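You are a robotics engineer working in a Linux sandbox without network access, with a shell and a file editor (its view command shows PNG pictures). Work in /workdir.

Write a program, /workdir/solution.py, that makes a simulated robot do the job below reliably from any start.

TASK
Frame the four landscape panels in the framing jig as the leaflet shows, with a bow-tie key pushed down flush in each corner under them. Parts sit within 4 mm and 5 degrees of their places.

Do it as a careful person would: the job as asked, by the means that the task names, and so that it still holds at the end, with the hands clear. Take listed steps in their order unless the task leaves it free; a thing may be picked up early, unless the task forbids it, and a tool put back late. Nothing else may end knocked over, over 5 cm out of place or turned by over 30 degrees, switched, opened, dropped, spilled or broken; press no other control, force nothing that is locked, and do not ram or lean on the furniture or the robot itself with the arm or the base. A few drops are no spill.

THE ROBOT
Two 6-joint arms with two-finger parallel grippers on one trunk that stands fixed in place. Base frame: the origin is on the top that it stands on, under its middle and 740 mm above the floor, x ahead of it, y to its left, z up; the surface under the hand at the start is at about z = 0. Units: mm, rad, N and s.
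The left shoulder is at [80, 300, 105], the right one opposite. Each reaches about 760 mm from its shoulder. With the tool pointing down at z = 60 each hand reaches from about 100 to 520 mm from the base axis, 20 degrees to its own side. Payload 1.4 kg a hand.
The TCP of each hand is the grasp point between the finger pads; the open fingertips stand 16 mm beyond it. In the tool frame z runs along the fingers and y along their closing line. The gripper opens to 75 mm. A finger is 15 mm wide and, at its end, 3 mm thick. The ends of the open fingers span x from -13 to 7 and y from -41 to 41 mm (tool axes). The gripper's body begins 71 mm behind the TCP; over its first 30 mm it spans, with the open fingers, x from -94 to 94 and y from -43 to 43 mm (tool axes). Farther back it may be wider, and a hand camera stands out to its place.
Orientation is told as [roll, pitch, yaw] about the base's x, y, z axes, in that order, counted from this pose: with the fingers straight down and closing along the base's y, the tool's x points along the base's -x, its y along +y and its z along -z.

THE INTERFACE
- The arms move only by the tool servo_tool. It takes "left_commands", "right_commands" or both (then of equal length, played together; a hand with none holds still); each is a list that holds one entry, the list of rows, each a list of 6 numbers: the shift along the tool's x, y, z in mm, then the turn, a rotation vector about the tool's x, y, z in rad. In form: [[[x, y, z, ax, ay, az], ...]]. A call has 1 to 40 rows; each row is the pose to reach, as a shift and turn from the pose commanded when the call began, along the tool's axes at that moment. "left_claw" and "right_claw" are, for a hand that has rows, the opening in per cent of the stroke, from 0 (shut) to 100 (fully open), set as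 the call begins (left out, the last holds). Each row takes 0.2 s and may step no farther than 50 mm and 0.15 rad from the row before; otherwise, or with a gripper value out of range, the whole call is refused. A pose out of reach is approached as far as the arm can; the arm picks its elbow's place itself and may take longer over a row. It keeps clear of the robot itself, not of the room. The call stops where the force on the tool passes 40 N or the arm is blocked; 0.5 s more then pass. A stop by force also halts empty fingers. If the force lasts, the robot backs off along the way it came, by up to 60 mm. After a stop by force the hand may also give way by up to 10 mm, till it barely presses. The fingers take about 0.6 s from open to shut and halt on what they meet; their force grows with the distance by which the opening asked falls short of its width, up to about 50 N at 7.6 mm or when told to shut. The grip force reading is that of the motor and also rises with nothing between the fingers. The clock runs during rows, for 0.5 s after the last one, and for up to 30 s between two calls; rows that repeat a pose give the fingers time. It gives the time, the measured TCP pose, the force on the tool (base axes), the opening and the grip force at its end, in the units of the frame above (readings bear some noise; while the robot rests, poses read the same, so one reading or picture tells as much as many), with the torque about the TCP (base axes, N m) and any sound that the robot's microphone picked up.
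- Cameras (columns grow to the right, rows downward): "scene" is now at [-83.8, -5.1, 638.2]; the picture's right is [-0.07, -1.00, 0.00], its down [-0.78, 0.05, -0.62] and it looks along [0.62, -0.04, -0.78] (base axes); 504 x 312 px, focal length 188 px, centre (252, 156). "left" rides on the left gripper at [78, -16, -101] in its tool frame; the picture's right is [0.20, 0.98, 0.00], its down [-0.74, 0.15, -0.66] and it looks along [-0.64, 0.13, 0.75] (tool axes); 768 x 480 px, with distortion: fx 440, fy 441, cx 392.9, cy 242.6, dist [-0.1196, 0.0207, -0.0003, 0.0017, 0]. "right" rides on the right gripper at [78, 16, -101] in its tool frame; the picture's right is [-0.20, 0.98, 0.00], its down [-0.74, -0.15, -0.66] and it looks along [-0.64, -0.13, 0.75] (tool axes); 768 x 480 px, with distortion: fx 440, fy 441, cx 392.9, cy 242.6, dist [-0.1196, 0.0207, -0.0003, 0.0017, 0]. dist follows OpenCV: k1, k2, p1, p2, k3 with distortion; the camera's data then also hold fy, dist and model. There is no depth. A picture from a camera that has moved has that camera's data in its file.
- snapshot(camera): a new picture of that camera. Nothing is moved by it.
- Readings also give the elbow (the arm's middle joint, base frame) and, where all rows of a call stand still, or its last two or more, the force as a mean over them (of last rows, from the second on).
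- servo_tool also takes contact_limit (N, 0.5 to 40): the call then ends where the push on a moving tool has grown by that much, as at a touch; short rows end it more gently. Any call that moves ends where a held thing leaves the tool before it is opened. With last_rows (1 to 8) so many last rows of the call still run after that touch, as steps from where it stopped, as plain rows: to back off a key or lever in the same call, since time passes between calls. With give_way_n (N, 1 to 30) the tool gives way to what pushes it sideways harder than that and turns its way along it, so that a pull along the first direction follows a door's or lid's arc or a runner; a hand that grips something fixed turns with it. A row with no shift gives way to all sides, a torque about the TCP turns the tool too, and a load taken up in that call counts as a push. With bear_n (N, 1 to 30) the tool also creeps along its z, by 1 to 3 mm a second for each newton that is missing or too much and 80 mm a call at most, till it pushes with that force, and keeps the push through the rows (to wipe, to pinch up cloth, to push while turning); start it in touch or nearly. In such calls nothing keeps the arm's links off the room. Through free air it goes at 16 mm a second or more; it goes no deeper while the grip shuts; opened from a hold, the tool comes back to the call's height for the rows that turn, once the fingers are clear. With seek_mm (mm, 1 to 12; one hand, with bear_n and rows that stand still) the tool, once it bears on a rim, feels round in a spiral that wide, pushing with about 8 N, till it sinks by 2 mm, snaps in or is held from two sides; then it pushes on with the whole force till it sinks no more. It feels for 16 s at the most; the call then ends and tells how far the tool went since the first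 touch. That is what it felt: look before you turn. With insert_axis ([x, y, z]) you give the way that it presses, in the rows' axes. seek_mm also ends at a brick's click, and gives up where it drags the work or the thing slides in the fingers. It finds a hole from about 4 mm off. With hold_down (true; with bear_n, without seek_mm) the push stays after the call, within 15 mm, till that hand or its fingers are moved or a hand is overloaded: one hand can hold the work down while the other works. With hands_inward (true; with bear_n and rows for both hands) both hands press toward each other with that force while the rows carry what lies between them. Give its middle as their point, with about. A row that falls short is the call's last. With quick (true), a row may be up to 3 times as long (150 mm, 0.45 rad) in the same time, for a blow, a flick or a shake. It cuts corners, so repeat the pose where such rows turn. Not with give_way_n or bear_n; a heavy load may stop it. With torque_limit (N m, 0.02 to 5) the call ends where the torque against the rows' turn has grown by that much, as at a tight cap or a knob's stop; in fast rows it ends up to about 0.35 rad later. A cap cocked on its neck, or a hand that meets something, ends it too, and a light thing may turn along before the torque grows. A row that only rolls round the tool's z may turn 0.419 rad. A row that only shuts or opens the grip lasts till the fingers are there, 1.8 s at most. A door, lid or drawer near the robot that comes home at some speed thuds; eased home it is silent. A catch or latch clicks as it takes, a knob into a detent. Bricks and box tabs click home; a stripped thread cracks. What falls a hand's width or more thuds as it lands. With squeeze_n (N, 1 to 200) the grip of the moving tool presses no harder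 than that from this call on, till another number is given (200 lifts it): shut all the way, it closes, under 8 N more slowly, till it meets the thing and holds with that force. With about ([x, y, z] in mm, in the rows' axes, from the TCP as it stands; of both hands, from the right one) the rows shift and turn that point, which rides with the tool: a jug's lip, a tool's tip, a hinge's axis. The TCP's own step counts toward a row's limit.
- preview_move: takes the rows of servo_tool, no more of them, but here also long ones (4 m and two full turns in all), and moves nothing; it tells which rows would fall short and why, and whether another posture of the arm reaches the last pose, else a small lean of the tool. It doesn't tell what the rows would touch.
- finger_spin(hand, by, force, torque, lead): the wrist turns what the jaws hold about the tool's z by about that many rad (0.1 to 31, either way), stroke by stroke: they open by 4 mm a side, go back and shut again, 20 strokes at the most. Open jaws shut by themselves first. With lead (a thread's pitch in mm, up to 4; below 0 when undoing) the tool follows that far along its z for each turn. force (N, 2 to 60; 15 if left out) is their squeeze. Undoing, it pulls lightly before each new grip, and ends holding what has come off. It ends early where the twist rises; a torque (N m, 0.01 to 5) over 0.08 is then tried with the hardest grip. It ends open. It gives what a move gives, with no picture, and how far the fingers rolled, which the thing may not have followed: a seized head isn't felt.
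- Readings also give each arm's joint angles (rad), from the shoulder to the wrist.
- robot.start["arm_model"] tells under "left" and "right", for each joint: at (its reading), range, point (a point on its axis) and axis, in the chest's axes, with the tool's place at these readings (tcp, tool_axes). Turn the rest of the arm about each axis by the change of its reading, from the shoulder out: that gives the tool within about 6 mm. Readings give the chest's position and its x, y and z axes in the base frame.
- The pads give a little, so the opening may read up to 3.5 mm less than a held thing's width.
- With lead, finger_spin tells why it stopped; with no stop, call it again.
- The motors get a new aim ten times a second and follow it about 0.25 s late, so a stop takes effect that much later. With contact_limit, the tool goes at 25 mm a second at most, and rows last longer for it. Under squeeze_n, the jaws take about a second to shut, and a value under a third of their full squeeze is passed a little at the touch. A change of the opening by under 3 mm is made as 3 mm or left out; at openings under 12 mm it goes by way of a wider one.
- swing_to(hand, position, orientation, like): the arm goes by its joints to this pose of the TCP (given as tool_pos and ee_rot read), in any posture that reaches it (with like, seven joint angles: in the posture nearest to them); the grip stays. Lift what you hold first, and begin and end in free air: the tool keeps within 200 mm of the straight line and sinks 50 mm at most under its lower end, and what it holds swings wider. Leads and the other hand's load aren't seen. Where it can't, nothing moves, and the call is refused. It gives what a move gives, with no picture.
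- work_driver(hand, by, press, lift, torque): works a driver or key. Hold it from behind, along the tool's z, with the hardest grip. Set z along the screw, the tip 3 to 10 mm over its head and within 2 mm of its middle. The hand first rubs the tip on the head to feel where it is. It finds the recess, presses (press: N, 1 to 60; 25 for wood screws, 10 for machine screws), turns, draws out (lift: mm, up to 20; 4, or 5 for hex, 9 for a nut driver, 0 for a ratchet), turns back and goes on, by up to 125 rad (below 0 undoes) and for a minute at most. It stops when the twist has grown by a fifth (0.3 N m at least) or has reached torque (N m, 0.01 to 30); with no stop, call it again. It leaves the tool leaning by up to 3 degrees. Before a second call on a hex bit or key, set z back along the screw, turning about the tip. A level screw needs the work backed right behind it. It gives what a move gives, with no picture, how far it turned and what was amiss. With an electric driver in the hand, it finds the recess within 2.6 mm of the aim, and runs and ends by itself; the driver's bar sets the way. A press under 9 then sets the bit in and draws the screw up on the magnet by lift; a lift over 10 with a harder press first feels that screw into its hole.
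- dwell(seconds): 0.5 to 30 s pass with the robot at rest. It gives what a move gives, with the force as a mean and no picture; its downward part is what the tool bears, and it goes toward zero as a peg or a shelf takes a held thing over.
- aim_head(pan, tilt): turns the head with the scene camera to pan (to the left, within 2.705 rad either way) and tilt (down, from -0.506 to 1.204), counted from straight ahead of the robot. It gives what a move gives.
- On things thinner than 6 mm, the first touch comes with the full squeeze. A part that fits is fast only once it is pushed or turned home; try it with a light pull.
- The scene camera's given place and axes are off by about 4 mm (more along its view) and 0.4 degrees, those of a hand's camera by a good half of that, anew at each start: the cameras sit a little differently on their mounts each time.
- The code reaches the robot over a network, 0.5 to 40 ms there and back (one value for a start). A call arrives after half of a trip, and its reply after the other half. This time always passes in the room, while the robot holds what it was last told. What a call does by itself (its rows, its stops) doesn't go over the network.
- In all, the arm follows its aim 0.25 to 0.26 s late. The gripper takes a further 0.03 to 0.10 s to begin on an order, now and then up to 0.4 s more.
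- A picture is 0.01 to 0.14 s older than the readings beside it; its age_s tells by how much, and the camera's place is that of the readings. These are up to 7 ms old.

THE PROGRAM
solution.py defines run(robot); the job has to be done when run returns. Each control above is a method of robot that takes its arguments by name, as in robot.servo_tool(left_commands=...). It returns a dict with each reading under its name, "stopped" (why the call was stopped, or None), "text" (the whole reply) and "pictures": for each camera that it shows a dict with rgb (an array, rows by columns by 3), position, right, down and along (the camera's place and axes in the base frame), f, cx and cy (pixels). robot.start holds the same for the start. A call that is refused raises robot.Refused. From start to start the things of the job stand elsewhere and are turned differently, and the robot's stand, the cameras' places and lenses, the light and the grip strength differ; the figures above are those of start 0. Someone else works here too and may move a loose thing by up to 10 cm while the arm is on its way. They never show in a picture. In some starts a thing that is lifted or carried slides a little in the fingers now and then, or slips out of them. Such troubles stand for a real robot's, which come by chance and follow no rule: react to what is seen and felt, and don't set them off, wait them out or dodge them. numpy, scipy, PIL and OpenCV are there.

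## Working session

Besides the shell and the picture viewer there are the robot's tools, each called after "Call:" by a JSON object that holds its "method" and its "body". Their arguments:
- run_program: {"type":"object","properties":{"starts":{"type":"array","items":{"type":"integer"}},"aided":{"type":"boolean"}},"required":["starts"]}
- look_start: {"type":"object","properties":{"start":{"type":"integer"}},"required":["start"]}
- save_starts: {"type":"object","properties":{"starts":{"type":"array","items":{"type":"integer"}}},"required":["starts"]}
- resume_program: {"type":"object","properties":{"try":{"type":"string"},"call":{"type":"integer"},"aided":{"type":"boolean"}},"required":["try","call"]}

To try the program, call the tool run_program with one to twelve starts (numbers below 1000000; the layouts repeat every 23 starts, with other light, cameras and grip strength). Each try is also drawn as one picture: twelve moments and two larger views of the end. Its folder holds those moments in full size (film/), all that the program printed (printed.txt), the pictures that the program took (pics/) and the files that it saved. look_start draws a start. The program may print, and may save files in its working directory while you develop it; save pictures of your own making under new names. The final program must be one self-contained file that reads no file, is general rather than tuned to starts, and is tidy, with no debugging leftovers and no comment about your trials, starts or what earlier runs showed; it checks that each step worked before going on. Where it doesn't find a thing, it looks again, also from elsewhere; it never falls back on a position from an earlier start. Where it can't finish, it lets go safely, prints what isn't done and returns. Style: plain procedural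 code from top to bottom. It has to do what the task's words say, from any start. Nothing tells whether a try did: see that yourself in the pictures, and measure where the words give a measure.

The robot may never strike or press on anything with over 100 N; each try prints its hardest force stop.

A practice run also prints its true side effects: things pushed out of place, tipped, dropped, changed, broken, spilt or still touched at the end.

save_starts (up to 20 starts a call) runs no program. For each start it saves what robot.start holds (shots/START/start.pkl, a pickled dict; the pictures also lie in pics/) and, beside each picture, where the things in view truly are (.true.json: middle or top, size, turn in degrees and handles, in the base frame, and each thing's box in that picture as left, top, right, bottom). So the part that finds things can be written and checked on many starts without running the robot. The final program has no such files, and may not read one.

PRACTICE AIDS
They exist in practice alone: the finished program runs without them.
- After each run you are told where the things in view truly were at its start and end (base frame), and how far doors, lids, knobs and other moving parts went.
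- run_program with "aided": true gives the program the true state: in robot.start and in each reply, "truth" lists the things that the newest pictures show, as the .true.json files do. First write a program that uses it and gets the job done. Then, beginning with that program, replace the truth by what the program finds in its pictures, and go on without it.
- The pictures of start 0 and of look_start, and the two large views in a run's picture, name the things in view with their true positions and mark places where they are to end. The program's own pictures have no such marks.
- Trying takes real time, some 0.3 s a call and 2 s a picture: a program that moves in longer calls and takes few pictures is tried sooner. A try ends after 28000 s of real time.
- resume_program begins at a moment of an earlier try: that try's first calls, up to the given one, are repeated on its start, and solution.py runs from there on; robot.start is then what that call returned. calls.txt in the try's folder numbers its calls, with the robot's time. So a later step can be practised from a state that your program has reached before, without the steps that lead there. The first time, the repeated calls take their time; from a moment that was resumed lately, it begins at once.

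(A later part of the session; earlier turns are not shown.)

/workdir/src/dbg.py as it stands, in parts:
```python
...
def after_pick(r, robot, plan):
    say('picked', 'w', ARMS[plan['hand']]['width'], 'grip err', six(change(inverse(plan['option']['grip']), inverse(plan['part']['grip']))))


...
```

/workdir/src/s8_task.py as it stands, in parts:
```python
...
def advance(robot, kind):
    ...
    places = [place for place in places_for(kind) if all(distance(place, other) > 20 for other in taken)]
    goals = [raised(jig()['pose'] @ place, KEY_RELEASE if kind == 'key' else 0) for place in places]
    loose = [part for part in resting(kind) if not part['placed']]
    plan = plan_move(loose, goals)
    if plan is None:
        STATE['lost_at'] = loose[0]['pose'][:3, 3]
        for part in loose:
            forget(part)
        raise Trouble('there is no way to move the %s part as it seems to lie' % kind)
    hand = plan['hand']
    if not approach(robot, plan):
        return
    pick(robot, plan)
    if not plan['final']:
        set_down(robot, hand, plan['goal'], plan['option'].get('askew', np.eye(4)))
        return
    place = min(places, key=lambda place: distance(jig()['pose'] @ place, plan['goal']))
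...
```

Call:
{"method": "run_program", "body": {"starts": [46,47,48,49,50,53,54,55,56,58,59,67], "aided": true}}

```text
start 46: the program ran to its end; ended at 906 s after 511 calls; force stops 0; side effects: none; picture: runs/025_start46/film.png
truly, at the start (base frame, mm): framing jig middle [287.0, -130.0, 13.0], turned 3.0 degrees; long frame rail middle [319.0, 79.0, 27.0], turned -2.0 degrees; short frame rail middle [470.0, 271.0, 27.0], turned -86.0 degrees; bow-tie key middle [187.0, 156.0, 16.0], turned 151.0 degrees; bow-tie key middle [162.0, 295.0, 13.0], turned -174.0 degrees; long frame rail middle [312.0, -390.0, 27.0], turned 178.0 degrees; short frame rail middle [426.0, -547.0, 27.0], turned 88.0 degrees; bow-tie key middle [119.0, -528.0, 7.0], turned -81.0 degrees; green landscape panel middle [343.0, -534.0, 21.0], turned 175.0 degrees; yellow landscape panel middle [276.0, 312.0, 21.0], turned 179.0 degrees; orange landscape panel middle [246.0, -591.0, 21.0], turned -5.0 degrees; blue landscape panel middle [360.0, 221.0, 21.0], turned 1.0 degrees; moulding board middle [323.0, 192.0, 5.0], turned -92.0 degrees; framing leaflet middle [628.0, -279.0, 133.0], turned -92.0 degrees; picture board middle [309.0, -504.0, 5.0], turned -92.0 degrees; paint pail middle [778.0, 307.0, 88.0], turned 12.0 degrees
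truly, at the end (base frame, mm): framing jig middle [287.0, -130.0, 13.0], turned 3.0 degrees; long frame rail middle [292.0, -204.0, 32.0], turned 3.0 degrees; short frame rail middle [168.0, -139.0, 32.0], turned -87.0 degrees; bow-tie key middle [187.0, 156.0, 16.0], turned 151.0 degrees; bow-tie key middle [161.0, 290.0, 11.0], turned 180.0 degrees; long frame rail middle [284.0, -55.0, 32.0], turned -177.0 degrees; short frame rail middle [385.0, -296.0, 18.0], turned -179.0 degrees; bow-tie key middle [190.0, -437.0, 16.0], turned 70.0 degrees; bow-tie key middle [119.0, -528.0, 7.0], turned -81.0 degrees; green landscape panel middle [343.0, -534.0, 21.0], turned 175.0 degrees; yellow landscape panel middle [277.0, 312.0, 21.0], turned 179.0 degrees; orange landscape panel middle [246.0, -591.0, 21.0], turned -5.0 degrees; blue landscape panel middle [360.0, 221.0, 21.0], turned 1.0 degrees; framing leaflet middle [628.0, -279.0, 133.0], turned -92.0 degrees; picture board middle [309.0, -504.0, 5.0], turned -92.0 degrees
truly, parts that move: titanium white pail handle turns from -126 (shut) to 126 (open) degrees: 126 at the start, 126 to 126 on the way, 126 at the end
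The run crashed  906.3 t['pose'] @ undo, rise_by), 1.2, 2) | line 898, in settle | play(robot, hand, approach + list(target + arm['lag'] + SHAKE)) | line 860, in play | reply = robot.servo_tool(**{hand + '_commands': [[np.r_[step[:3, 3], turn_of(step)].tolist() for step in steps]]}, **options) | line 1805, in call | raise KeyError('out of real time') | KeyError: 'out of real time'
sim 906 s, real 1501 s, calls 511

start 47: the program ran to its end; ended at 840 s after 481 calls; force stops 0; side effects: none; picture: runs/025_start47/film.png
truly, at the start (base frame, mm): framing jig middle [315.0, -150.0, 13.0], turned -90.0 degrees; long frame rail middle [322.0, 90.0, 27.0], turned 4.0 degrees; short frame rail middle [425.0, 276.0, 27.0], turned 94.0 degrees; bow-tie key middle [194.0, 175.0, 16.0], turned -96.0 degrees; bow-tie key middle [200.0, 304.0, 16.0], turned 65.0 degrees; long frame rail middle [317.0, -368.0, 27.0], turned 180.0 degrees; short frame rail middle [452.0, -562.0, 27.0], turned 86.0 degrees; bow-tie key middle [199.0, -488.0, 16.0], turned -25.0 degrees; bow-tie key middle [146.0, -533.0, 7.0], turned -74.0 degrees; green landscape panel middle [352.0, -513.0, 21.0], turned 177.0 degrees; yellow landscape panel middle [256.0, 272.0, 21.0], turned -178.0 degrees; orange landscape panel middle [269.0, -512.0, 21.0], turned -179.0 degrees; blue landscape panel middle [347.0, 236.0, 21.0], turned 7.0 degrees; moulding board middle [314.0, 204.0, 5.0], turned -86.0 degrees; framing leaflet middle [621.0, -277.0, 133.0], turned -90.0 degrees; picture board middle [317.0, -482.0, 5.0], turned -90.0 degrees
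truly, at the end (base frame, mm): framing jig middle [315.0, -150.0, 13.0], turned -90.0 degrees; long frame rail middle [390.0, -150.0, 32.0], turned 90.0 degrees; short frame rail middle [314.0, -30.0, 32.0], turned 180.0 degrees; bow-tie key middle [247.0, -262.0, 24.0], turned -45.0 degrees; long frame rail middle [240.0, -150.0, 32.0], turned -90.0 degrees; short frame rail middle [314.0, -270.0, 32.0], turned 0.0 degrees; bow-tie key middle [382.0, -38.0, 24.0], turned 137.0 degrees; bow-tie key middle [382.0, -262.0, 24.0], turned -136.0 degrees; green landscape panel middle [316.0, -55.0, 44.0], turned -90.0 degrees; yellow landscape panel middle [256.0, 272.0, 21.0], turned -178.0 degrees; orange landscape panel middle [269.0, -512.0, 21.0], turned -179.0 degrees; blue landscape panel middle [347.0, 236.0, 21.0], turned 7.0 degrees; moulding board middle [314.0, 204.0, 5.0], turned -86.0 degrees; framing leaflet middle [621.0, -277.0, 133.0], turned -90.0 degrees; picture board middle [317.0, -482.0, 5.0], turned -90.0 degrees
truly, parts that move: titanium white pail handle turns from -126 (shut) to 126 (open) degrees: 126 at the start, 126 to 126 on the way, 126 at the end
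The run crashed  840.3 ht(tool_of(hand), end, step), width) | line 876, in glide | return play(robot, hand, joints[1:] + lead + arm['lag'], width) | line 860, in play | reply = robot.servo_tool(**{hand + '_commands': [[np.r_[step[:3, 3], turn_of(step)].tolist() for step in steps]]}, **options) | line 1805, in call | raise KeyError('out of real time') | KeyError: 'out of real time'
sim 840 s, real 1502 s, calls 481

start 48: the program ran to its end; ended at 928 s after 483 calls; force stops 0; side effects: none; picture: runs/025_start48/film.png
truly, at the start (base frame, mm): framing jig middle [315.0, -100.0, 13.0], turned -90.0 degrees; long frame rail middle [320.0, 138.0, 27.0], turned 5.0 degrees; short frame rail middle [423.0, 302.0, 27.0], turned 95.0 degrees; bow-tie key middle [173.0, 185.0, 16.0], turned -13.0 degrees; long frame rail middle [319.0, -325.0, 27.0], turned -178.0 degrees; short frame rail middle [442.0, -474.0, 27.0], turned 92.0 degrees; bow-tie key middle [173.0, -558.0, 16.0], turned 80.0 degrees; green landscape panel middle [359.0, -467.0, 21.0], turned 179.0 degrees; yellow landscape panel middle [259.0, 277.0, 21.0], turned 4.0 degrees; orange landscape panel middle [276.0, -470.0, 21.0], turned -177.0 degrees; blue landscape panel middle [342.0, 284.0, 21.0], turned 8.0 degrees; moulding board middle [309.0, 251.0, 5.0], turned -85.0 degrees; picture board middle [323.0, -439.0, 5.0], turned -88.0 degrees; framing leaflet middle [614.0, -243.0, 133.0], turned -88.0 degrees; paint pail middle [778.0, 357.0, 88.0], turned 12.0 degrees; paint pail lid middle [778.0, 357.0, 171.0], turned 12.0 degrees
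truly, at the end (base frame, mm): framing jig middle [315.0, -100.0, 13.0], turned -90.0 degrees; long frame rail middle [390.0, -102.0, 32.0], turned 90.0 degrees; short frame rail middle [318.0, 20.0, 32.0], turned -180.0 degrees; bow-tie key middle [251.0, 12.0, 24.0], turned 46.0 degrees; bow-tie key middle [163.0, 357.0, 16.0], turned 73.0 degrees; long frame rail middle [242.0, -100.0, 32.0], turned -91.0 degrees; short frame rail middle [315.0, -220.0, 32.0], turned 0.0 degrees; bow-tie key middle [382.0, -213.0, 24.0], turned 44.0 degrees; bow-tie key middle [172.0, -198.0, 7.0], turned -112.0 degrees; green landscape panel middle [359.0, -467.0, 21.0], turned 179.0 degrees; yellow landscape panel middle [259.0, 277.0, 21.0], turned 4.0 degrees; orange landscape panel middle [276.0, -470.0, 21.0], turned -177.0 degrees; blue landscape panel middle [342.0, 284.0, 21.0], turned 8.0 degrees; picture board middle [323.0, -439.0, 5.0], turned -88.0 degrees; moulding board middle [309.0, 251.0, 5.0], turned -85.0 degrees
truly, parts that move: titanium white pail handle turns from -126 (shut) to 126 (open) degrees: 126 at the start, 126 to 126 on the way, 126 at the end
The run crashed  928.0 t['pose'] @ undo, rise_by), 1.2, 2) | line 898, in settle | play(robot, hand, approach + list(target + arm['lag'] + SHAKE)) | line 860, in play | reply = robot.servo_tool(**{hand + '_commands': [[np.r_[step[:3, 3], turn_of(step)].tolist() for step in steps]]}, **options) | line 1805, in call | raise KeyError('out of real time') | KeyError: 'out of real time'
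sim 928 s, real 1504 s, calls 483

start 49: the program ran to its end; ended at 593 s after 342 calls; force stops 0; side effects: none; picture: runs/025_start49/film.png
truly, at the start (base frame, mm): framing jig middle [315.0, -150.0, 13.0], turned -90.0 degrees; long frame rail middle [315.0, 66.0, 27.0], turned 0.0 degrees; short frame rail middle [433.0, 220.0, 27.0], turned 90.0 degrees; bow-tie key middle [124.0, -29.0, 7.0], turned 63.0 degrees; bow-tie key middle [254.0, 356.0, 7.0], turned 0.0 degrees; long frame rail middle [315.0, -366.0, 27.0], turned 180.0 degrees; short frame rail middle [444.0, -585.0, 27.0], turned 79.0 degrees; bow-tie key middle [316.0, -615.0, 16.0], turned 42.0 degrees; bow-tie key middle [166.0, -590.0, 16.0], turned 126.0 degrees; green landscape panel middle [350.0, -510.0, 21.0], turned 177.0 degrees; yellow landscape panel middle [267.0, 210.0, 21.0], turned -1.0 degrees; orange landscape panel middle [222.0, -480.0, 21.0], turned -41.0 degrees; blue landscape panel middle [350.0, 210.0, 21.0], turned 3.0 degrees; moulding board middle [315.0, 180.0, 5.0], turned -90.0 degrees; framing leaflet middle [613.0, -330.0, 133.0], turned -87.0 degrees; picture board middle [315.0, -480.0, 5.0], turned -90.0 degrees
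truly, at the end (base frame, mm): framing jig middle [315.0, -150.0, 13.0], turned -90.0 degrees; long frame rail middle [390.0, -149.0, 32.0], turned 90.0 degrees; short frame rail middle [314.0, -30.0, 32.0], turned 180.0 degrees; bow-tie key middle [382.0, -262.0, 24.0], turned -135.0 degrees; bow-tie key middle [247.0, -37.0, 24.0], turned -135.0 degrees; long frame rail middle [240.0, -149.0, 32.0], turned -90.0 degrees; short frame rail middle [314.0, -269.0, 32.0], turned 0.0 degrees; bow-tie key middle [247.0, -262.0, 24.0], turned 132.0 degrees; green landscape panel middle [350.0, -510.0, 21.0], turned 177.0 degrees; yellow landscape panel middle [267.0, 210.0, 21.0], turned -1.0 degrees; orange landscape panel middle [222.0, -480.0, 21.0], turned -41.0 degrees; blue landscape panel middle [350.0, 210.0, 21.0], turned 3.0 degrees; picture board middle [315.0, -480.0, 5.0], turned -90.0 degrees
truly, parts that move: titanium white pail handle turns from -126 (shut) to 126 (open) degrees: 126 at the start, 126 to 126 on the way, 126 at the end
Not placed: 1 x key, 1 x green, 1 x yellow, 1 x orange, 1 x blue
sim 593 s, real 1063 s, calls 342

start 50: the program ran to its end; ended at 820 s after 452 calls; force stops 0; side effects: bow tie is still touched; picture: runs/025_start50/film.png
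truly, at the start (base frame, mm): framing jig middle [315.0, -150.0, 13.0], turned -90.0 degrees; long frame rail middle [305.0, 82.0, 27.0], turned 3.0 degrees; short frame rail middle [414.0, 242.0, 27.0], turned 93.0 degrees; bow-tie key middle [180.0, 328.0, 16.0], turned 59.0 degrees; long frame rail middle [319.0, -364.0, 27.0], turned 179.0 degrees; short frame rail middle [433.0, -521.0, 27.0], turned 89.0 degrees; bow-tie key middle [167.0, -438.0, 16.0], turned 103.0 degrees; bow-tie key middle [114.0, -577.0, 7.0], turned 33.0 degrees; green landscape panel middle [350.0, -509.0, 21.0], turned 176.0 degrees; yellow landscape panel middle [249.0, 223.0, 21.0], turned 2.0 degrees; orange landscape panel middle [267.0, -507.0, 21.0], turned 180.0 degrees; blue landscape panel middle [332.0, 228.0, 21.0], turned 6.0 degrees; moulding board middle [299.0, 196.0, 5.0], turned -87.0 degrees; picture board middle [316.0, -478.0, 5.0], turned -91.0 degrees; paint pail lid middle [778.0, 307.0, 171.0], turned 12.0 degrees; paint pail middle [778.0, 307.0, 88.0], turned 12.0 degrees
truly, at the end (base frame, mm): framing jig middle [315.0, -150.0, 13.0], turned -90.0 degrees; long frame rail middle [389.0, -151.0, 32.0], turned 90.0 degrees; short frame rail middle [314.0, -32.0, 32.0], turned -180.0 degrees; bow-tie key middle [179.0, 327.0, 72.0], turned 56.0 degrees; long frame rail middle [240.0, -151.0, 32.0], turned -90.0 degrees; short frame rail middle [314.0, -270.0, 32.0], turned 0.0 degrees; bow-tie key middle [167.0, -438.0, 16.0], turned 103.0 degrees; green landscape panel middle [350.0, -509.0, 21.0], turned 176.0 degrees; yellow landscape panel middle [249.0, 223.0, 21.0], turned 2.0 degrees; orange landscape panel middle [267.0, -507.0, 21.0], turned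 180.0 degrees; blue landscape panel middle [332.0, 228.0, 21.0], turned 6.0 degrees; moulding board middle [299.0, 196.0, 5.0], turned -87.0 degrees; picture board middle [316.0, -478.0, 5.0], turned -91.0 degrees
truly, parts that move: titanium white pail handle turns from -126 (shut) to 126 (open) degrees: 126 at the start, 126 to 126 on the way, 126 at the end
The run crashed  820.3 | line 1451, in check_hold | return look(robot, hand) | line 1825, in outer | r = inner(*a, **k) | line 819, in look | view = hand_view(robot, hand) | line 713, in hand_view | picture = robot.snapshot(camera=hand)['pictures'][hand] | line 1805, in call | raise KeyError('out of real time') | KeyError: 'out of real time'
sim 820 s, real 1502 s, calls 452

start 53: the program ran to its end; ended at 1067 s after 644 calls; force stops 0; side effects: none; picture: runs/025_start53/film.png
truly, at the start (base frame, mm): framing jig middle [315.0, -100.0, 13.0], turned -90.0 degrees; long frame rail middle [324.0, 118.0, 27.0], turned 4.0 degrees; short frame rail middle [432.0, 279.0, 27.0], turned 94.0 degrees; bow-tie key middle [132.0, 40.0, 7.0], turned -54.0 degrees; bow-tie key middle [187.0, 344.0, 16.0], turned -90.0 degrees; long frame rail middle [318.0, -323.0, 27.0], turned -177.0 degrees; short frame rail middle [443.0, -471.0, 27.0], turned 93.0 degrees; bow-tie key middle [346.0, -588.0, 13.0], turned 114.0 degrees; bow-tie key middle [143.0, -509.0, 7.0], turned 95.0 degrees; green landscape panel middle [363.0, -446.0, 21.0], turned 170.0 degrees; yellow landscape panel middle [267.0, 259.0, 21.0], turned 3.0 degrees; orange landscape panel middle [276.0, -469.0, 21.0], turned -176.0 degrees; blue landscape panel middle [350.0, 264.0, 21.0], turned 7.0 degrees;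 moulding board middle [317.0, 232.0, 5.0], turned -86.0 degrees; picture board middle [323.0, -437.0, 5.0], turned -87.0 degrees; paint pail middle [778.0, 357.0, 88.0], turned 12.0 degrees
truly, at the end (base frame, mm): framing jig middle [315.0, -100.0, 13.0], turned -90.0 degrees; long frame rail middle [390.0, -99.0, 32.0], turned 90.0 degrees; short frame rail middle [314.0, 20.0, 32.0], turned -180.0 degrees; bow-tie key middle [247.0, 13.0, 24.0], turned 44.0 degrees; bow-tie key middle [187.0, 344.0, 16.0], turned -90.0 degrees; long frame rail middle [240.0, -99.0, 32.0], turned -90.0 degrees; short frame rail middle [314.0, -220.0, 32.0], turned 0.0 degrees; green landscape panel middle [363.0, -446.0, 21.0], turned 170.0 degrees; yellow landscape panel middle [267.0, 259.0, 21.0], turned 3.0 degrees; orange landscape panel middle [276.0, -469.0, 21.0], turned -176.0 degrees; blue landscape panel middle [350.0, 264.0, 21.0], turned 7.0 degrees; moulding board middle [317.0, 232.0, 5.0], turned -86.0 degrees; picture board middle [323.0, -437.0, 5.0], turned -87.0 degrees
truly, parts that move: titanium white pail handle turns from -126 (shut) to 126 (open) degrees: 126 at the start, 126 to 126 on the way, 126 at the end
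The run crashed 1066.6 t['pose'] @ undo, rise_by), 1.2, 2) | line 898, in settle | play(robot, hand, approach + list(target + arm['lag'] + SHAKE)) | line 860, in play | reply = robot.servo_tool(**{hand + '_commands': [[np.r_[step[:3, 3], turn_of(step)].tolist() for step in steps]]}, **options) | line 1805, in call | raise KeyError('out of real time') | KeyError: 'out of real time'
sim 1067 s, real 1502 s, calls 644

start 54: the program ran to its end; ended at 529 s after 306 calls; force stops 0; side effects: none; picture: runs/025_start54/film.png
truly, at the start (base frame, mm): framing jig middle [315.0, -150.0, 13.0], turned -90.0 degrees; long frame rail middle [310.0, 88.0, 27.0], turned -2.0 degrees; short frame rail middle [487.0, 279.0, 25.0], turned -62.0 degrees; bow-tie key middle [164.0, 15.0, 7.0], turned 148.0 degrees; bow-tie key middle [212.0, 305.0, 16.0], turned -149.0 degrees; long frame rail middle [315.0, -366.0, 27.0], turned 180.0 degrees; short frame rail middle [492.0, -553.0, 25.0], turned -3.0 degrees; bow-tie key middle [161.0, -463.0, 16.0], turned 33.0 degrees; bow-tie key middle [119.0, -597.0, 7.0], turned -11.0 degrees; green landscape panel middle [350.0, -510.0, 21.0], turned 177.0 degrees; yellow landscape panel middle [267.0, 234.0, 21.0], turned -3.0 degrees; orange landscape panel middle [248.0, -628.0, 21.0], turned 165.0 degrees; blue landscape panel middle [350.0, 231.0, 21.0], turned 1.0 degrees; moulding board middle [314.0, 202.0, 5.0], turned -92.0 degrees; framing leaflet middle [627.0, -292.0, 133.0], turned -91.0 degrees; picture board middle [315.0, -480.0, 5.0], turned -90.0 degrees
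truly, at the end (base frame, mm): framing jig middle [315.0, -150.0, 13.0], turned -90.0 degrees; long frame rail middle [390.0, -150.0, 32.0], turned 90.0 degrees; short frame rail middle [118.0, -131.0, 18.0], turned -135.0 degrees; bow-tie key middle [164.0, 15.0, 7.0], turned 148.0 degrees; bow-tie key middle [212.0, 305.0, 16.0], turned -149.0 degrees; long frame rail middle [241.0, -150.0, 32.0], turned -90.0 degrees; short frame rail middle [315.0, -270.0, 32.0], turned 0.0 degrees; bow-tie key middle [119.0, -597.0, 7.0], turned -11.0 degrees; green landscape panel middle [350.0, -510.0, 21.0], turned 177.0 degrees; yellow landscape panel middle [267.0, 234.0, 21.0], turned -3.0 degrees; orange landscape panel middle [248.0, -628.0, 21.0], turned 165.0 degrees; moulding board middle [314.0, 202.0, 5.0], turned -92.0 degrees; picture board middle [315.0, -480.0, 5.0], turned -90.0 degrees
truly, parts that move: titanium white pail handle turns from -126 (shut) to 126 (open) degrees: 126 at the start, 126 to 126 on the way, 126 at the end
Not placed: 1 x short, 4 x key, 1 x green, 1 x yellow, 1 x orange, 1 x blue
sim 529 s, real 962 s, calls 306

start 55: the program ran to its end; ended at 747 s after 407 calls; force stops 0; side effects: none; picture: runs/025_start55/film.png
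truly, at the start (base frame, mm): framing jig middle [315.0, -150.0, 13.0], turned -90.0 degrees; long frame rail middle [315.0, 66.0, 27.0], turned 0.0 degrees; short frame rail middle [491.0, 215.0, 24.0], turned -135.0 degrees; bow-tie key middle [143.0, -40.0, 7.0], turned -18.0 degrees; bow-tie key middle [165.0, 306.0, 16.0], turned -179.0 degrees; long frame rail middle [315.0, -366.0, 27.0], turned -180.0 degrees; short frame rail middle [442.0, -556.0, 27.0], turned -76.0 degrees; bow-tie key middle [153.0, -475.0, 13.0], turned 24.0 degrees; bow-tie key middle [196.0, -600.0, 16.0], turned -7.0 degrees; green landscape panel middle [350.0, -510.0, 21.0], turned 177.0 degrees; yellow landscape panel middle [249.0, 197.0, 21.0], turned 171.0 degrees; orange landscape panel middle [267.0, -510.0, 21.0], turned -179.0 degrees; blue landscape panel middle [350.0, 210.0, 21.0], turned 3.0 degrees; moulding board middle [315.0, 180.0, 5.0], turned -90.0 degrees; framing leaflet middle [600.0, -311.0, 133.0], turned -90.0 degrees; picture board middle [315.0, -480.0, 5.0], turned -90.0 degrees
truly, at the end (base frame, mm): framing jig middle [315.0, -150.0, 13.0], turned -90.0 degrees; long frame rail middle [390.0, -150.0, 32.0], turned 90.0 degrees; short frame rail middle [316.0, -30.0, 32.0], turned 180.0 degrees; bow-tie key middle [165.0, 306.0, 16.0], turned -179.0 degrees; long frame rail middle [242.0, -149.0, 32.0], turned -90.0 degrees; short frame rail middle [316.0, -269.0, 32.0], turned -1.0 degrees; green landscape panel middle [350.0, -510.0, 21.0], turned 177.0 degrees; yellow landscape panel middle [249.0, 197.0, 21.0], turned 171.0 degrees; orange landscape panel middle [267.0, -510.0, 21.0], turned -179.0 degrees; blue landscape panel middle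 [350.0, 210.0, 21.0], turned 3.0 degrees; picture board middle [315.0, -480.0, 5.0], turned -90.0 degrees
truly, parts that move: titanium white pail handle turns from -126 (shut) to 126 (open) degrees: 126 at the start, 126 to 126 on the way, 126 at the end
Not placed: 1 x key, 1 x green, 1 x yellow, 1 x orange, 1 x blue
sim 747 s, real 1285 s, calls 407

start 56: the program ran to its end; ended at 823 s after 499 calls; force stops 0; side effects: long rail is still touched; picture: runs/025_start56/film.png
truly, at the start (base frame, mm): framing jig middle [315.0, -100.0, 13.0], turned -90.0 degrees; long frame rail middle [315.0, 116.0, 27.0], turned 0.0 degrees; short frame rail middle [484.0, 278.0, 25.0], turned -72.0 degrees; bow-tie key middle [155.0, 17.0, 7.0], turned -163.0 degrees; bow-tie key middle [143.0, 296.0, 7.0], turned -158.0 degrees; long frame rail middle [315.0, -316.0, 27.0], turned -180.0 degrees; short frame rail middle [449.0, -539.0, 27.0], turned -89.0 degrees; bow-tie key middle [147.0, -587.0, 7.0], turned 85.0 degrees; green landscape panel middle [361.0, -437.0, 21.0], turned 2.0 degrees; yellow landscape panel middle [269.0, 305.0, 21.0], turned -170.0 degrees; orange landscape panel middle [269.0, -490.0, 21.0], turned -21.0 degrees; blue landscape panel middle [350.0, 260.0, 21.0], turned 3.0 degrees; moulding board middle [315.0, 230.0, 5.0], turned -90.0 degrees; picture board middle [315.0, -430.0, 5.0], turned -90.0 degrees; paint pail middle [778.0, 357.0, 88.0], turned 12.0 degrees; paint pail lid middle [778.0, 357.0, 171.0], turned 12.0 degrees
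truly, at the end (base frame, mm): framing jig middle [315.0, -100.0, 13.0], turned -90.0 degrees; long frame rail middle [401.0, -102.0, 44.0], turned 90.0 degrees; short frame rail middle [484.0, 278.0, 25.0], turned -72.0 degrees; bow-tie key middle [155.0, 17.0, 7.0], turned -163.0 degrees; bow-tie key middle [143.0, 296.0, 7.0], turned -158.0 degrees; long frame rail middle [240.0, -101.0, 32.0], turned -90.0 degrees; short frame rail middle [449.0, -539.0, 27.0], turned -89.0 degrees; bow-tie key middle [147.0, -587.0, 7.0], turned 85.0 degrees; green landscape panel middle [361.0, -437.0, 21.0], turned 2.0 degrees; yellow landscape panel middle [269.0, 305.0, 21.0], turned -170.0 degrees; orange landscape panel middle [269.0, -490.0, 21.0], turned -21.0 degrees; blue landscape panel middle [350.0, 260.0, 21.0], turned 3.0 degrees; framing leaflet middle [606.0, -263.0, 133.0], turned -92.0 degrees; picture board middle [315.0, -430.0, 5.0], turned -90.0 degrees; moulding board middle [315.0, 230.0, 5.0], turned -90.0 degrees
The run crashed  822.5 | line 1451, in check_hold | return look(robot, hand) | line 1825, in outer | r = inner(*a, **k) | line 819, in look | view = hand_view(robot, hand) | line 713, in hand_view | picture = robot.snapshot(camera=hand)['pictures'][hand] | line 1805, in call | raise KeyError('out of real time') | KeyError: 'out of real time'
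sim 822 s, real 1502 s, calls 499

start 58: the program ran to its end; ended at 393 s after 190 calls; force stops 0; side effects: none; picture: runs/025_start58/film.png
truly, at the start (base frame, mm): framing jig middle [315.0, -100.0, 13.0], turned -90.0 degrees; long frame rail middle [430.0, 130.0, 27.0], turned -178.0 degrees; short frame rail middle [481.0, 302.0, 25.0], turned 89.0 degrees; bow-tie key middle [151.0, 46.0, 7.0], turned 69.0 degrees; bow-tie key middle [167.0, 300.0, 16.0], turned 3.0 degrees; long frame rail middle [315.0, -316.0, 27.0], turned -180.0 degrees; short frame rail middle [451.0, -471.0, 27.0], turned 90.0 degrees; bow-tie key middle [206.0, -418.0, 16.0], turned 73.0 degrees; bow-tie key middle [142.0, -484.0, 7.0], turned -40.0 degrees; green landscape panel middle [350.0, -460.0, 21.0], turned 177.0 degrees; yellow landscape panel middle [267.0, 260.0, 21.0], turned -1.0 degrees; orange landscape panel middle [267.0, -460.0, 21.0], turned -179.0 degrees; blue landscape panel middle [350.0, 260.0, 21.0], turned 3.0 degrees; moulding board middle [315.0, 230.0, 5.0], turned -90.0 degrees; picture board middle [315.0, -430.0, 5.0], turned -90.0 degrees; paint pail middle [778.0, 357.0, 88.0], turned 12.0 degrees
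truly, at the end (base frame, mm): framing jig middle [315.0, -100.0, 13.0], turned -90.0 degrees; long frame rail middle [390.0, -99.0, 32.0], turned 90.0 degrees; short frame rail middle [481.0, 302.0, 25.0], turned 89.0 degrees; bow-tie key middle [151.0, 46.0, 7.0], turned 69.0 degrees; bow-tie key middle [167.0, 300.0, 16.0], turned 3.0 degrees; long frame rail middle [240.0, -100.0, 32.0], turned -90.0 degrees; short frame rail middle [317.0, -220.0, 32.0], turned 0.0 degrees; bow-tie key middle [206.0, -418.0, 16.0], turned 73.0 degrees; green landscape panel middle [350.0, -460.0, 21.0], turned 177.0 degrees; yellow landscape panel middle [267.0, 260.0, 21.0], turned -1.0 degrees; orange landscape panel middle [267.0, -460.0, 21.0], turned -179.0 degrees; blue landscape panel middle [350.0, 260.0, 21.0], turned 3.0 degrees; picture board middle [315.0, -430.0, 5.0], turned -90.0 degrees
truly, parts that move: titanium white pail handle turns from -126 (shut) to 126 (open) degrees: 126 at the start, 126 to 126 on the way, 126 at the end
Not placed: 1 x short, 4 x key, 1 x green, 1 x yellow, 1 x orange, 1 x blue
sim 392 s, real 782 s, calls 190

start 59: the program ran to its end; ended at 838 s after 484 calls; force stops 0; side effects: none; picture: runs/025_start59/film.png
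truly, at the start (base frame, mm): framing jig middle [315.0, -100.0, 13.0], turned -90.0 degrees; long frame rail middle [315.0, 116.0, 27.0], turned 0.0 degrees; short frame rail middle [433.0, 270.0, 27.0], turned 90.0 degrees; bow-tie key middle [153.0, 33.0, 7.0], turned -27.0 degrees; bow-tie key middle [154.0, 301.0, 13.0], turned 136.0 degrees; long frame rail middle [295.0, -322.0, 27.0], turned 178.0 degrees; short frame rail middle [409.0, -479.0, 27.0], turned 88.0 degrees; bow-tie key middle [286.0, -594.0, 7.0], turned 7.0 degrees; bow-tie key middle [152.0, -554.0, 16.0], turned -151.0 degrees; green landscape panel middle [326.0, -467.0, 21.0], turned 175.0 degrees; yellow landscape panel middle [267.0, 260.0, 21.0], turned -1.0 degrees; orange landscape panel middle [243.0, -465.0, 21.0], turned 179.0 degrees; blue landscape panel middle [350.0, 260.0, 21.0], turned 3.0 degrees; moulding board middle [315.0, 230.0, 5.0], turned -90.0 degrees; picture board middle [292.0, -436.0, 5.0], turned -92.0 degrees; framing leaflet middle [606.0, -234.0, 133.0], turned -84.0 degrees
truly, at the end (base frame, mm): framing jig middle [315.0, -100.0, 13.0], turned -90.0 degrees; long frame rail middle [390.0, -99.0, 32.0], turned 90.0 degrees; short frame rail middle [315.0, 20.0, 32.0], turned -180.0 degrees; bow-tie key middle [248.0, 12.0, 24.0], turned 46.0 degrees; bow-tie key middle [154.0, 301.0, 13.0], turned 136.0 degrees; long frame rail middle [240.0, -100.0, 32.0], turned -90.0 degrees; short frame rail middle [314.0, -220.0, 32.0], turned 0.0 degrees; bow-tie key middle [53.0, -107.0, 7.0], turned 19.0 degrees; bow-tie key middle [382.0, -212.0, 24.0], turned -135.0 degrees; green landscape panel middle [326.0, -467.0, 21.0], turned 175.0 degrees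; yellow landscape panel middle [267.0, 260.0, 21.0], turned -1.0 degrees; orange landscape panel middle [243.0, -465.0, 21.0], turned 179.0 degrees; blue landscape panel middle [350.0, 260.0, 21.0], turned 3.0 degrees; picture board middle [292.0, -436.0, 5.0], turned -92.0 degrees; framing leaflet middle [606.0, -234.0, 133.0], turned -84.0 degrees; moulding board middle [315.0, 230.0, 5.0], turned -90.0 degrees
truly, parts that move: titanium white pail handle turns from -126 (shut) to 126 (open) degrees: 126 at the start, 126 to 126 on the way, 126 at the end
The run crashed  837.8 ) | line 1375, in inspect | review(look(robot, hand)) | line 1825, in outer | r = inner(*a, **k) | line 819, in look | view = hand_view(robot, hand) | line 713, in hand_view | picture = robot.snapshot(camera=hand)['pictures'][hand] | line 1805, in call | raise KeyError('out of real time') | KeyError: 'out of real time'
sim 838 s, real 1501 s, calls 484

start 67: the program ran to its end; ended at 812 s after 479 calls; force stops 0; side effects: none; picture: runs/025_start67/film.png
truly, at the start (base frame, mm): framing jig middle [315.0, -150.0, 13.0], turned -90.0 degrees; long frame rail middle [315.0, 66.0, 27.0], turned 0.0 degrees; short frame rail middle [476.0, 213.0, 26.0], turned 118.0 degrees; bow-tie key middle [201.0, 113.0, 16.0], turned 13.0 degrees; bow-tie key middle [163.0, 291.0, 16.0], turned 174.0 degrees; long frame rail middle [325.0, -389.0, 27.0], turned 178.0 degrees; short frame rail middle [436.0, -547.0, 27.0], turned 88.0 degrees; bow-tie key middle [172.0, -514.0, 16.0], turned 129.0 degrees; bow-tie key middle [45.0, -551.0, 7.0], turned -7.0 degrees; green landscape panel middle [367.0, -552.0, 21.0], turned 179.0 degrees; yellow landscape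 panel middle [267.0, 210.0, 21.0], turned -1.0 degrees; orange landscape panel middle [277.0, -573.0, 21.0], turned -13.0 degrees; blue landscape panel middle [350.0, 210.0, 21.0], turned 3.0 degrees; moulding board middle [315.0, 180.0, 5.0], turned -90.0 degrees; framing leaflet middle [611.0, -280.0, 133.0], turned -91.0 degrees; picture board middle [320.0, -502.0, 5.0], turned -92.0 degrees
truly, at the end (base frame, mm): framing jig middle [315.0, -150.0, 13.0], turned -90.0 degrees; long frame rail middle [389.0, -151.0, 32.0], turned 90.0 degrees; short frame rail middle [314.0, -30.0, 32.0], turned 180.0 degrees; bow-tie key middle [163.0, 291.0, 16.0], turned 174.0 degrees; long frame rail middle [240.0, -150.0, 32.0], turned -90.0 degrees; short frame rail middle [314.0, -269.0, 32.0], turned 0.0 degrees; green landscape panel middle [367.0, -552.0, 21.0], turned 179.0 degrees; yellow landscape panel middle [267.0, 210.0, 21.0], turned -1.0 degrees; orange landscape panel middle [277.0, -573.0, 21.0], turned -13.0 degrees; blue landscape panel middle [350.0, 210.0, 21.0], turned 3.0 degrees; moulding board middle [315.0, 180.0, 5.0], turned -90.0 degrees; picture board middle [320.0, -502.0, 5.0], turned -92.0 degrees
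truly, parts that move: titanium white pail handle turns from -126 (shut) to 126 (open) degrees: 126 at the start, 126 to 126 on the way, 126 at the end
The run crashed  812.1 t['pose'] @ undo, rise_by), 1.2, 2) | line 898, in settle | play(robot, hand, approach + list(target + arm['lag'] + SHAKE)) | line 860, in play | reply = robot.servo_tool(**{hand + '_commands': [[np.r_[step[:3, 3], turn_of(step)].tolist() for step in steps]]}, **options) | line 1805, in call | raise KeyError('out of real time') | KeyError: 'out of real time'
sim 812 s, real 1500 s, calls 479
```

```bash
ls /workdir/runs | tail -13
```

```text
024_start28
025_start46
025_start47
025_start48
025_start49
025_start50
025_start53
025_start54
025_start55
025_start56
025_start58
025_start59
025_start67
```

```bash
cd /workdir && for s in 46 47 48 49 50 53; do echo "=== $s"; grep -E "PLAN|PRINT|DONE|STOP|picked" runs/025_start$s/dbg.txt | sed -E 's/ +/ /g; s/there is no way to move the/NOWAY/; s/part as it seems to lie//; s/grip err//' | awk '{ if ($2=="DONE") {printf " => %s@%d\n", $4, $1} else {$1=""; printf "%s |", $0}}' | cut -c1-330; done
```

```text
=== 46
 PLAN long [ 313. -391.] right final [287. -56.] pitch 9 cost 0.1 open 27.8 | picked w 9.5 [-0.1 0.2 -1.5 -0.4 -0.1 0.0] | => 1@124
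 PLAN long [322. 79.] right final [ 292. -205.] pitch 17 cost 0.4 open 27.8 | picked w 9.7 [-0.2 0.3 0.5 -0.5 -0.1 0.1] | => 2@160
 PLAN short [475. 272.] left final [ 169. -136.] pitch 17 cost 0.6 open 27.8 | picked w 9.3 [1.3 0.1 -0.2 0.1 0.0 -0.2] | => 1@221
 PLAN short [ 425. -550.] right relay [ 260. -300.] pitch 26 cost 4.5 open 27.8 | picked w 9.5 [-1.1 0.1 0.1 -0.2 0.1 0.0] | => 1@262
 PLAN short [ 261. -295.] right final [ 409. -127.] pitch 0 cost 1.0 open 27.8 | picked w 9.3 [3.0 -0.1 3.0 0.1 -0.7 -0.1] | PRINT the short rail does not go down between the blocks | PLAN short [ 385. -299.] right final [ 409. -127.] pitch 0 cost 1.4 open 27.8 | picked w 9.3 [1.5 -0.2 4.2 0.2 0.0 -0.1] | PRINT the short rail do
=== 47
 PLAN long [ 312. -368.] right final [ 237. -149.] pitch 9 cost 0.1 open 27.8 | => 0@85
 PLAN long [ 329. -393.] right final [ 237. -148.] pitch 9 cost 0.1 open 27.8 | picked w 9.5 [-0.4 0.0 0.3 -0.0 0.0 0.0] | => 1@132
 PLAN long [322. 93.] right final [ 387. -150.] pitch 17 cost 0.2 open 27.8 | picked w 9.5 [-0.3 0.2 0.9 -0.2 -0.5 0.1] | STOP stopped in row 12 (right hand): the held thing left the tool; the commanded pose is now the measured one | PRINT the long part has slipped out of the hand | PLAN long [ 385. -153.] right final [ 387. -15
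 PLAN short [429. 276.] left final [314. -30.] pitch 17 cost 0.8 open 27.8 | picked w 9.5 [0.9 0.2 -1.9 -0.2 -0.2 0.1] | PRINT the short rail does not go down between the blocks | PLAN short [311. 100.] left final [315. -30.] pitch 9 cost 0.2 open 27.8 | picked w 9.1 [-0.9 0.2 0.3 -0.4 0.3 0.0] | => 1@319
 PLAN short [ 441. -566.] right final [ 310. -270.] pitch 9 cost 2.7 open 27.8 | picked w 9.5 [0.6 0.2 -0.5 -0.4 -0.6 0.1] | => 2@382
 PLAN key [ 136. -530.] right final [ 378. -264.] pitch 17 cost 0.1 open 42 | picked w 22.8 [0.2 -1.2 0.2 -0.3 -0.0 0.0] | PRINT the key does not go into its notches | PLAN key [ 188. -488.] right final [383. -41.] pitch 17 cost 0.1 open 42 | picked w 22.8 [0.3 0.5 -0.9 -0.1 -0.0 -0.0] | => 1@563
 PLAN key [ 384. -375.] right final [ 376. -267.] pitch 17 cost 0.1 open 42 | picked w 22.8 [0.0 -0.2 -0.1 0.0 -0.0 0.0] | => 2@619
 PLAN key [202. 178.] left final [247. -38.] pitch 9 cost 0.5 open 42 | picked w 22.8 [0.3 -0.2 0.3 -0.0 -0.0 -0.0] | => 3@684
 PLAN key [208. 307.] left relay [135. 0.] pitch 9 cost 4.1 open 42 | picked w 22.8 [-0.2 1.3 3.2 0.4 -0.0 -0.0] | => 3@721
 PLAN key [134. -0.] right final [ 242. -263.] pitch 9 cost 0.0 open 42 | picked w 22.8 [-0.3 -0.4 0.1 0.1 0.0 -0.0] | => 4@809
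 PLAN green [ 341. -516.] right final [315. -56.] pitch 9 cost 0.1 open 68 | picked w 49.0 [-0.1 1.0 0.8 0.2 0.1 -0.1] | PRINT The run crashed 840.3 ht(tool_of(hand), end, step), width) | line 876, in glide | return play(robot, hand, joints[1:] + lead + arm['lag'], width) | line 860, in play | reply = robot.servo_tool(**{hand + 
=== 48
 PLAN long [ 305. -331.] right final [ 230. -101.] pitch 9 cost 0.1 open 27.8 | picked w 9.4 [-1.2 -0.1 -1.1 0.2 -0.1 0.2] | => 1@130
 PLAN long [312. 136.] right final [ 379. -103.] pitch 34 cost 0.8 open 27.8 | picked w 9.4 [-0.0 0.3 2.4 -0.4 -0.4 -0.1] | PRINT the long rail does not go down between the blocks | PLAN long [134. -75.] right final [ 379. -103.] pitch 9 cost 0.2 open 27.8 | picked w 9.4 [0.7 0.2 -0.2 -0.4 -0.3 -0.0] | => 2@248
 PLAN short [418. 300.] left final [305. 17.] pitch 9 cost 0.4 open 27.8 | picked w 9.4 [-0.2 0.2 1.0 -0.5 -0.2 0.0] | => 1@317
 PLAN short [ 428. -480.] right final [ 302. -222.] pitch 0 cost 1.3 open 27.8 | picked w 9.4 [-0.8 0.3 1.7 -0.6 -0.3 -0.1] | => 2@396
 PLAN key [ 257. -619.] right final [ 370. -216.] pitch 17 cost 0.1 open 42 | picked w 23.1 [0.3 0.1 -0.6 -0.1 -0.0 -0.0] | => 1@457
 PLAN key [165. 187.] left final [237. 11.] pitch 0 cost 0.2 open 42 | picked w 23.1 [0.1 -0.0 -0.1 0.2 0.0 -0.0] | => 2@532
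 PLAN key [ 154. -562.] right final [ 234. -215.] pitch 9 cost 0.0 open 42 | picked w 23.1 [-0.4 0.3 -0.9 -0.1 0.0 -0.0] | PRINT the key does not go into its notches | PLAN key [ 159. -199.] right final [372. 9.] pitch 17 cost 0.1 open 42 | PRINT the grip on the key part missed | PLAN key [ 159. -199.] right final [ 234. -215.] 
=== 49
 PLAN long [ 318. -364.] right final [ 241. -147.] pitch 9 cost 0.1 open 27.8 | picked w 9.4 [-0.6 0.2 -0.6 0.0 0.1 0.3] | => 1@127
 PLAN long [313. 71.] right final [ 390. -145.] pitch 17 cost 0.2 open 27.8 | picked w 9.4 [-0.9 0.2 1.6 -0.3 -0.3 0.3] | => 2@171
 PLAN short [431. 226.] left final [314. -26.] pitch 17 cost 0.6 open 27.8 | => 0@183
 PLAN short [410. 171.] left final [314. -26.] pitch 17 cost 0.2 open 27.8 | picked w 9.4 [-0.8 0.2 0.8 -0.3 -0.0 -0.1] | => 1@241
 PLAN short [ 448. -582.] right relay [ 110. -125.] pitch 34 cost 7.6 open 27.8 | picked w 9.4 [0.1 0.2 -2.0 0.1 -0.1 -0.1] | => 1@289
 PLAN short [ 111. -123.] right final [ 316. -266.] pitch 0 cost 1.0 open 27.8 | picked w 9.4 [0.4 0.3 -1.4 -1.0 -0.1 0.0] | => 2@332
 PLAN key [ 316. -615.] right final [ 249. -259.] pitch 9 cost 0.0 open 42 | picked w 23.0 [-0.0 -0.4 -1.8 -0.3 0.0 -0.0] | => 1@389
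 PLAN key [122. -26.] right final [ 384. -259.] pitch 17 cost 0.1 open 42 | picked w 22.7 [0.1 0.6 -0.5 0.1 -0.0 0.0] | => 2@446
 PLAN key [249. 357.] left final [247. -34.] pitch 9 cost 0.5 open 42 | picked w 22.7 [-0.1 -0.3 0.2 -0.2 0.0 -0.0] | => 3@517
 PRINT NOWAY key | PRINT NOWAY key | PRINT NOWAY key | PRINT NOWAY key | PRINT NOWAY key | PRINT NOWAY key | PRINT NOWAY key | PRINT NOWAY key | PRINT NOWAY key | PRINT NOWAY key | PRINT NOWAY key | PRINT NOWAY key | PRINT NOWAY key | PRINT NOWAY key | PRINT NOWAY key | PRINT NOWAY key | PRINT NOWAY key | PRINT NOWAY key | PRINT
=== 50
 PLAN long [ 326. -367.] right final [ 251. -153.] pitch 9 cost 0.1 open 27.8 | picked w 9.5 [0.1 0.1 -1.3 -0.1 -0.3 0.1] | => 1@146
 PLAN long [317. 90.] right final [ 400. -153.] pitch 17 cost 0.2 open 27.8 | picked w 9.6 [-1.0 0.1 -1.0 0.0 -0.7 0.0] | => 2@190
 PLAN short [429. 241.] left final [324. -31.] pitch 17 cost 0.6 open 27.8 | picked w 9.5 [-0.1 0.2 -0.8 -0.3 -0.1 -0.1] | => 1@275
 PLAN short [ 438. -525.] right final [ 322. -272.] pitch 9 cost 2.2 open 27.8 | picked w 9.4 [-1.0 0.3 1.6 -1.0 -0.1 0.0] | STOP stopped in row 7 (right hand): the held thing left the tool; the commanded pose is now the measured one | PRINT the short part has slipped out of the hand | PLAN short [ 428. -441.] right final [ 322.
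 PLAN key [111. -12.] right final [392. -40.] pitch 17 cost 0.1 open 42 | picked w 22.8 [0.0 -0.2 0.0 -0.1 0.0 0.0] | PRINT the key does not go into its notches | PLAN key [ 117. -577.] right final [392. -40.] pitch 17 cost 0.1 open 42 | picked w 22.8 [0.1 0.3 0.2 -0.0 -0.0 0.0] | PRINT the key does not go into its notches | PLA
 PLAN key [391. 75.] right final [392. -40.] pitch 34 cost 0.4 open 42 | picked w 22.8 [0.0 -0.7 -0.8 -0.1 0.0 0.0] | => 2@748
 PLAN key [ 174. -372.] right final [257. -38.] pitch 26 cost 1.5 open 42 | => 2@753
 PLAN key [193. 337.] left relay [110. 0.] pitch 50 cost 7.0 open 32 | => 2@769
 PLAN key [190. 330.] left relay [160. 0.] pitch 25 cost 5.7 open 42 | => 2@776
 PRINT NOWAY key | PRINT NOWAY key | PRINT NOWAY key | PRINT NOWAY key | PRINT NOWAY key | PLAN key [191. 331.] left relay [110. 0.] pitch 63 cost 7.8 open 32 | => 2@799
 PLAN key [191. 331.] left relay [110. 0.] pitch 38 cost 6.9 open 32 | PRINT The run crashed 820.3 | line 1451, in check_hold | return look(robot, hand) | line 1825, in outer | r = inner(*a, **k) | line 819, in look | view = hand_view(robot, hand) | line 713, in hand_view | picture = robot.snapshot(camera=hand)['pictures'][hand]
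=== 53
 PLAN long [ 320. -320.] right final [244. -96.] pitch 9 cost 0.1 open 27.8 | picked w 9.5 [-0.9 -0.1 -0.2 0.3 -0.0 -0.0] | => 1@129
 PLAN long [328. 127.] right final [393. -96.] pitch 34 cost 0.8 open 27.8 | picked w 9.5 [-1.8 0.3 2.2 0.1 -0.2 0.1] | => 2@177
 PLAN short [440. 284.] left final [319. 25.] pitch 9 cost 0.8 open 27.8 | picked w 9.4 [-0.4 0.3 1.0 -0.6 -0.0 -0.1] | PRINT the short rail does not go down between the blocks | PLAN short [312. 126.] left final [320. 25.] pitch 9 cost 0.1 open 27.8 | picked w 9.4 [-0.1 0.3 -0.6 -0.7 -0.2 0.2] | => 1@282
 PLAN short [ 444. -470.] right final [ 317. -215.] pitch 0 cost 1.6 open 27.8 | picked w 9.4 [0.3 0.3 1.5 -0.6 -0.2 0.1] | => 2@344
 PLAN key [ 143. -507.] right final [ 385. -209.] pitch 17 cost 0.1 open 42 | picked w 22.8 [0.3 0.9 0.0 0.1 -0.0 -0.0] | => 1@402
 PLAN key [136. 50.] left final [251. 17.] pitch 9 cost 0.5 open 42 | picked w 22.8 [0.1 0.2 0.6 0.0 -0.0 0.0] | => 2@467
 PLAN key [195. 352.] left final [386. 15.] pitch 9 cost 1.4 open 42 | PRINT the grip on the key part missed | PLAN key [194. 349.] left final [386. 16.] pitch 9 cost 1.8 open 42 | PRINT the grip on the key part missed | PLAN key [194. 350.] left final [386. 16.] pitch 9 cost 1.8 open 42 | PRINT the grip on the key part missed |
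```

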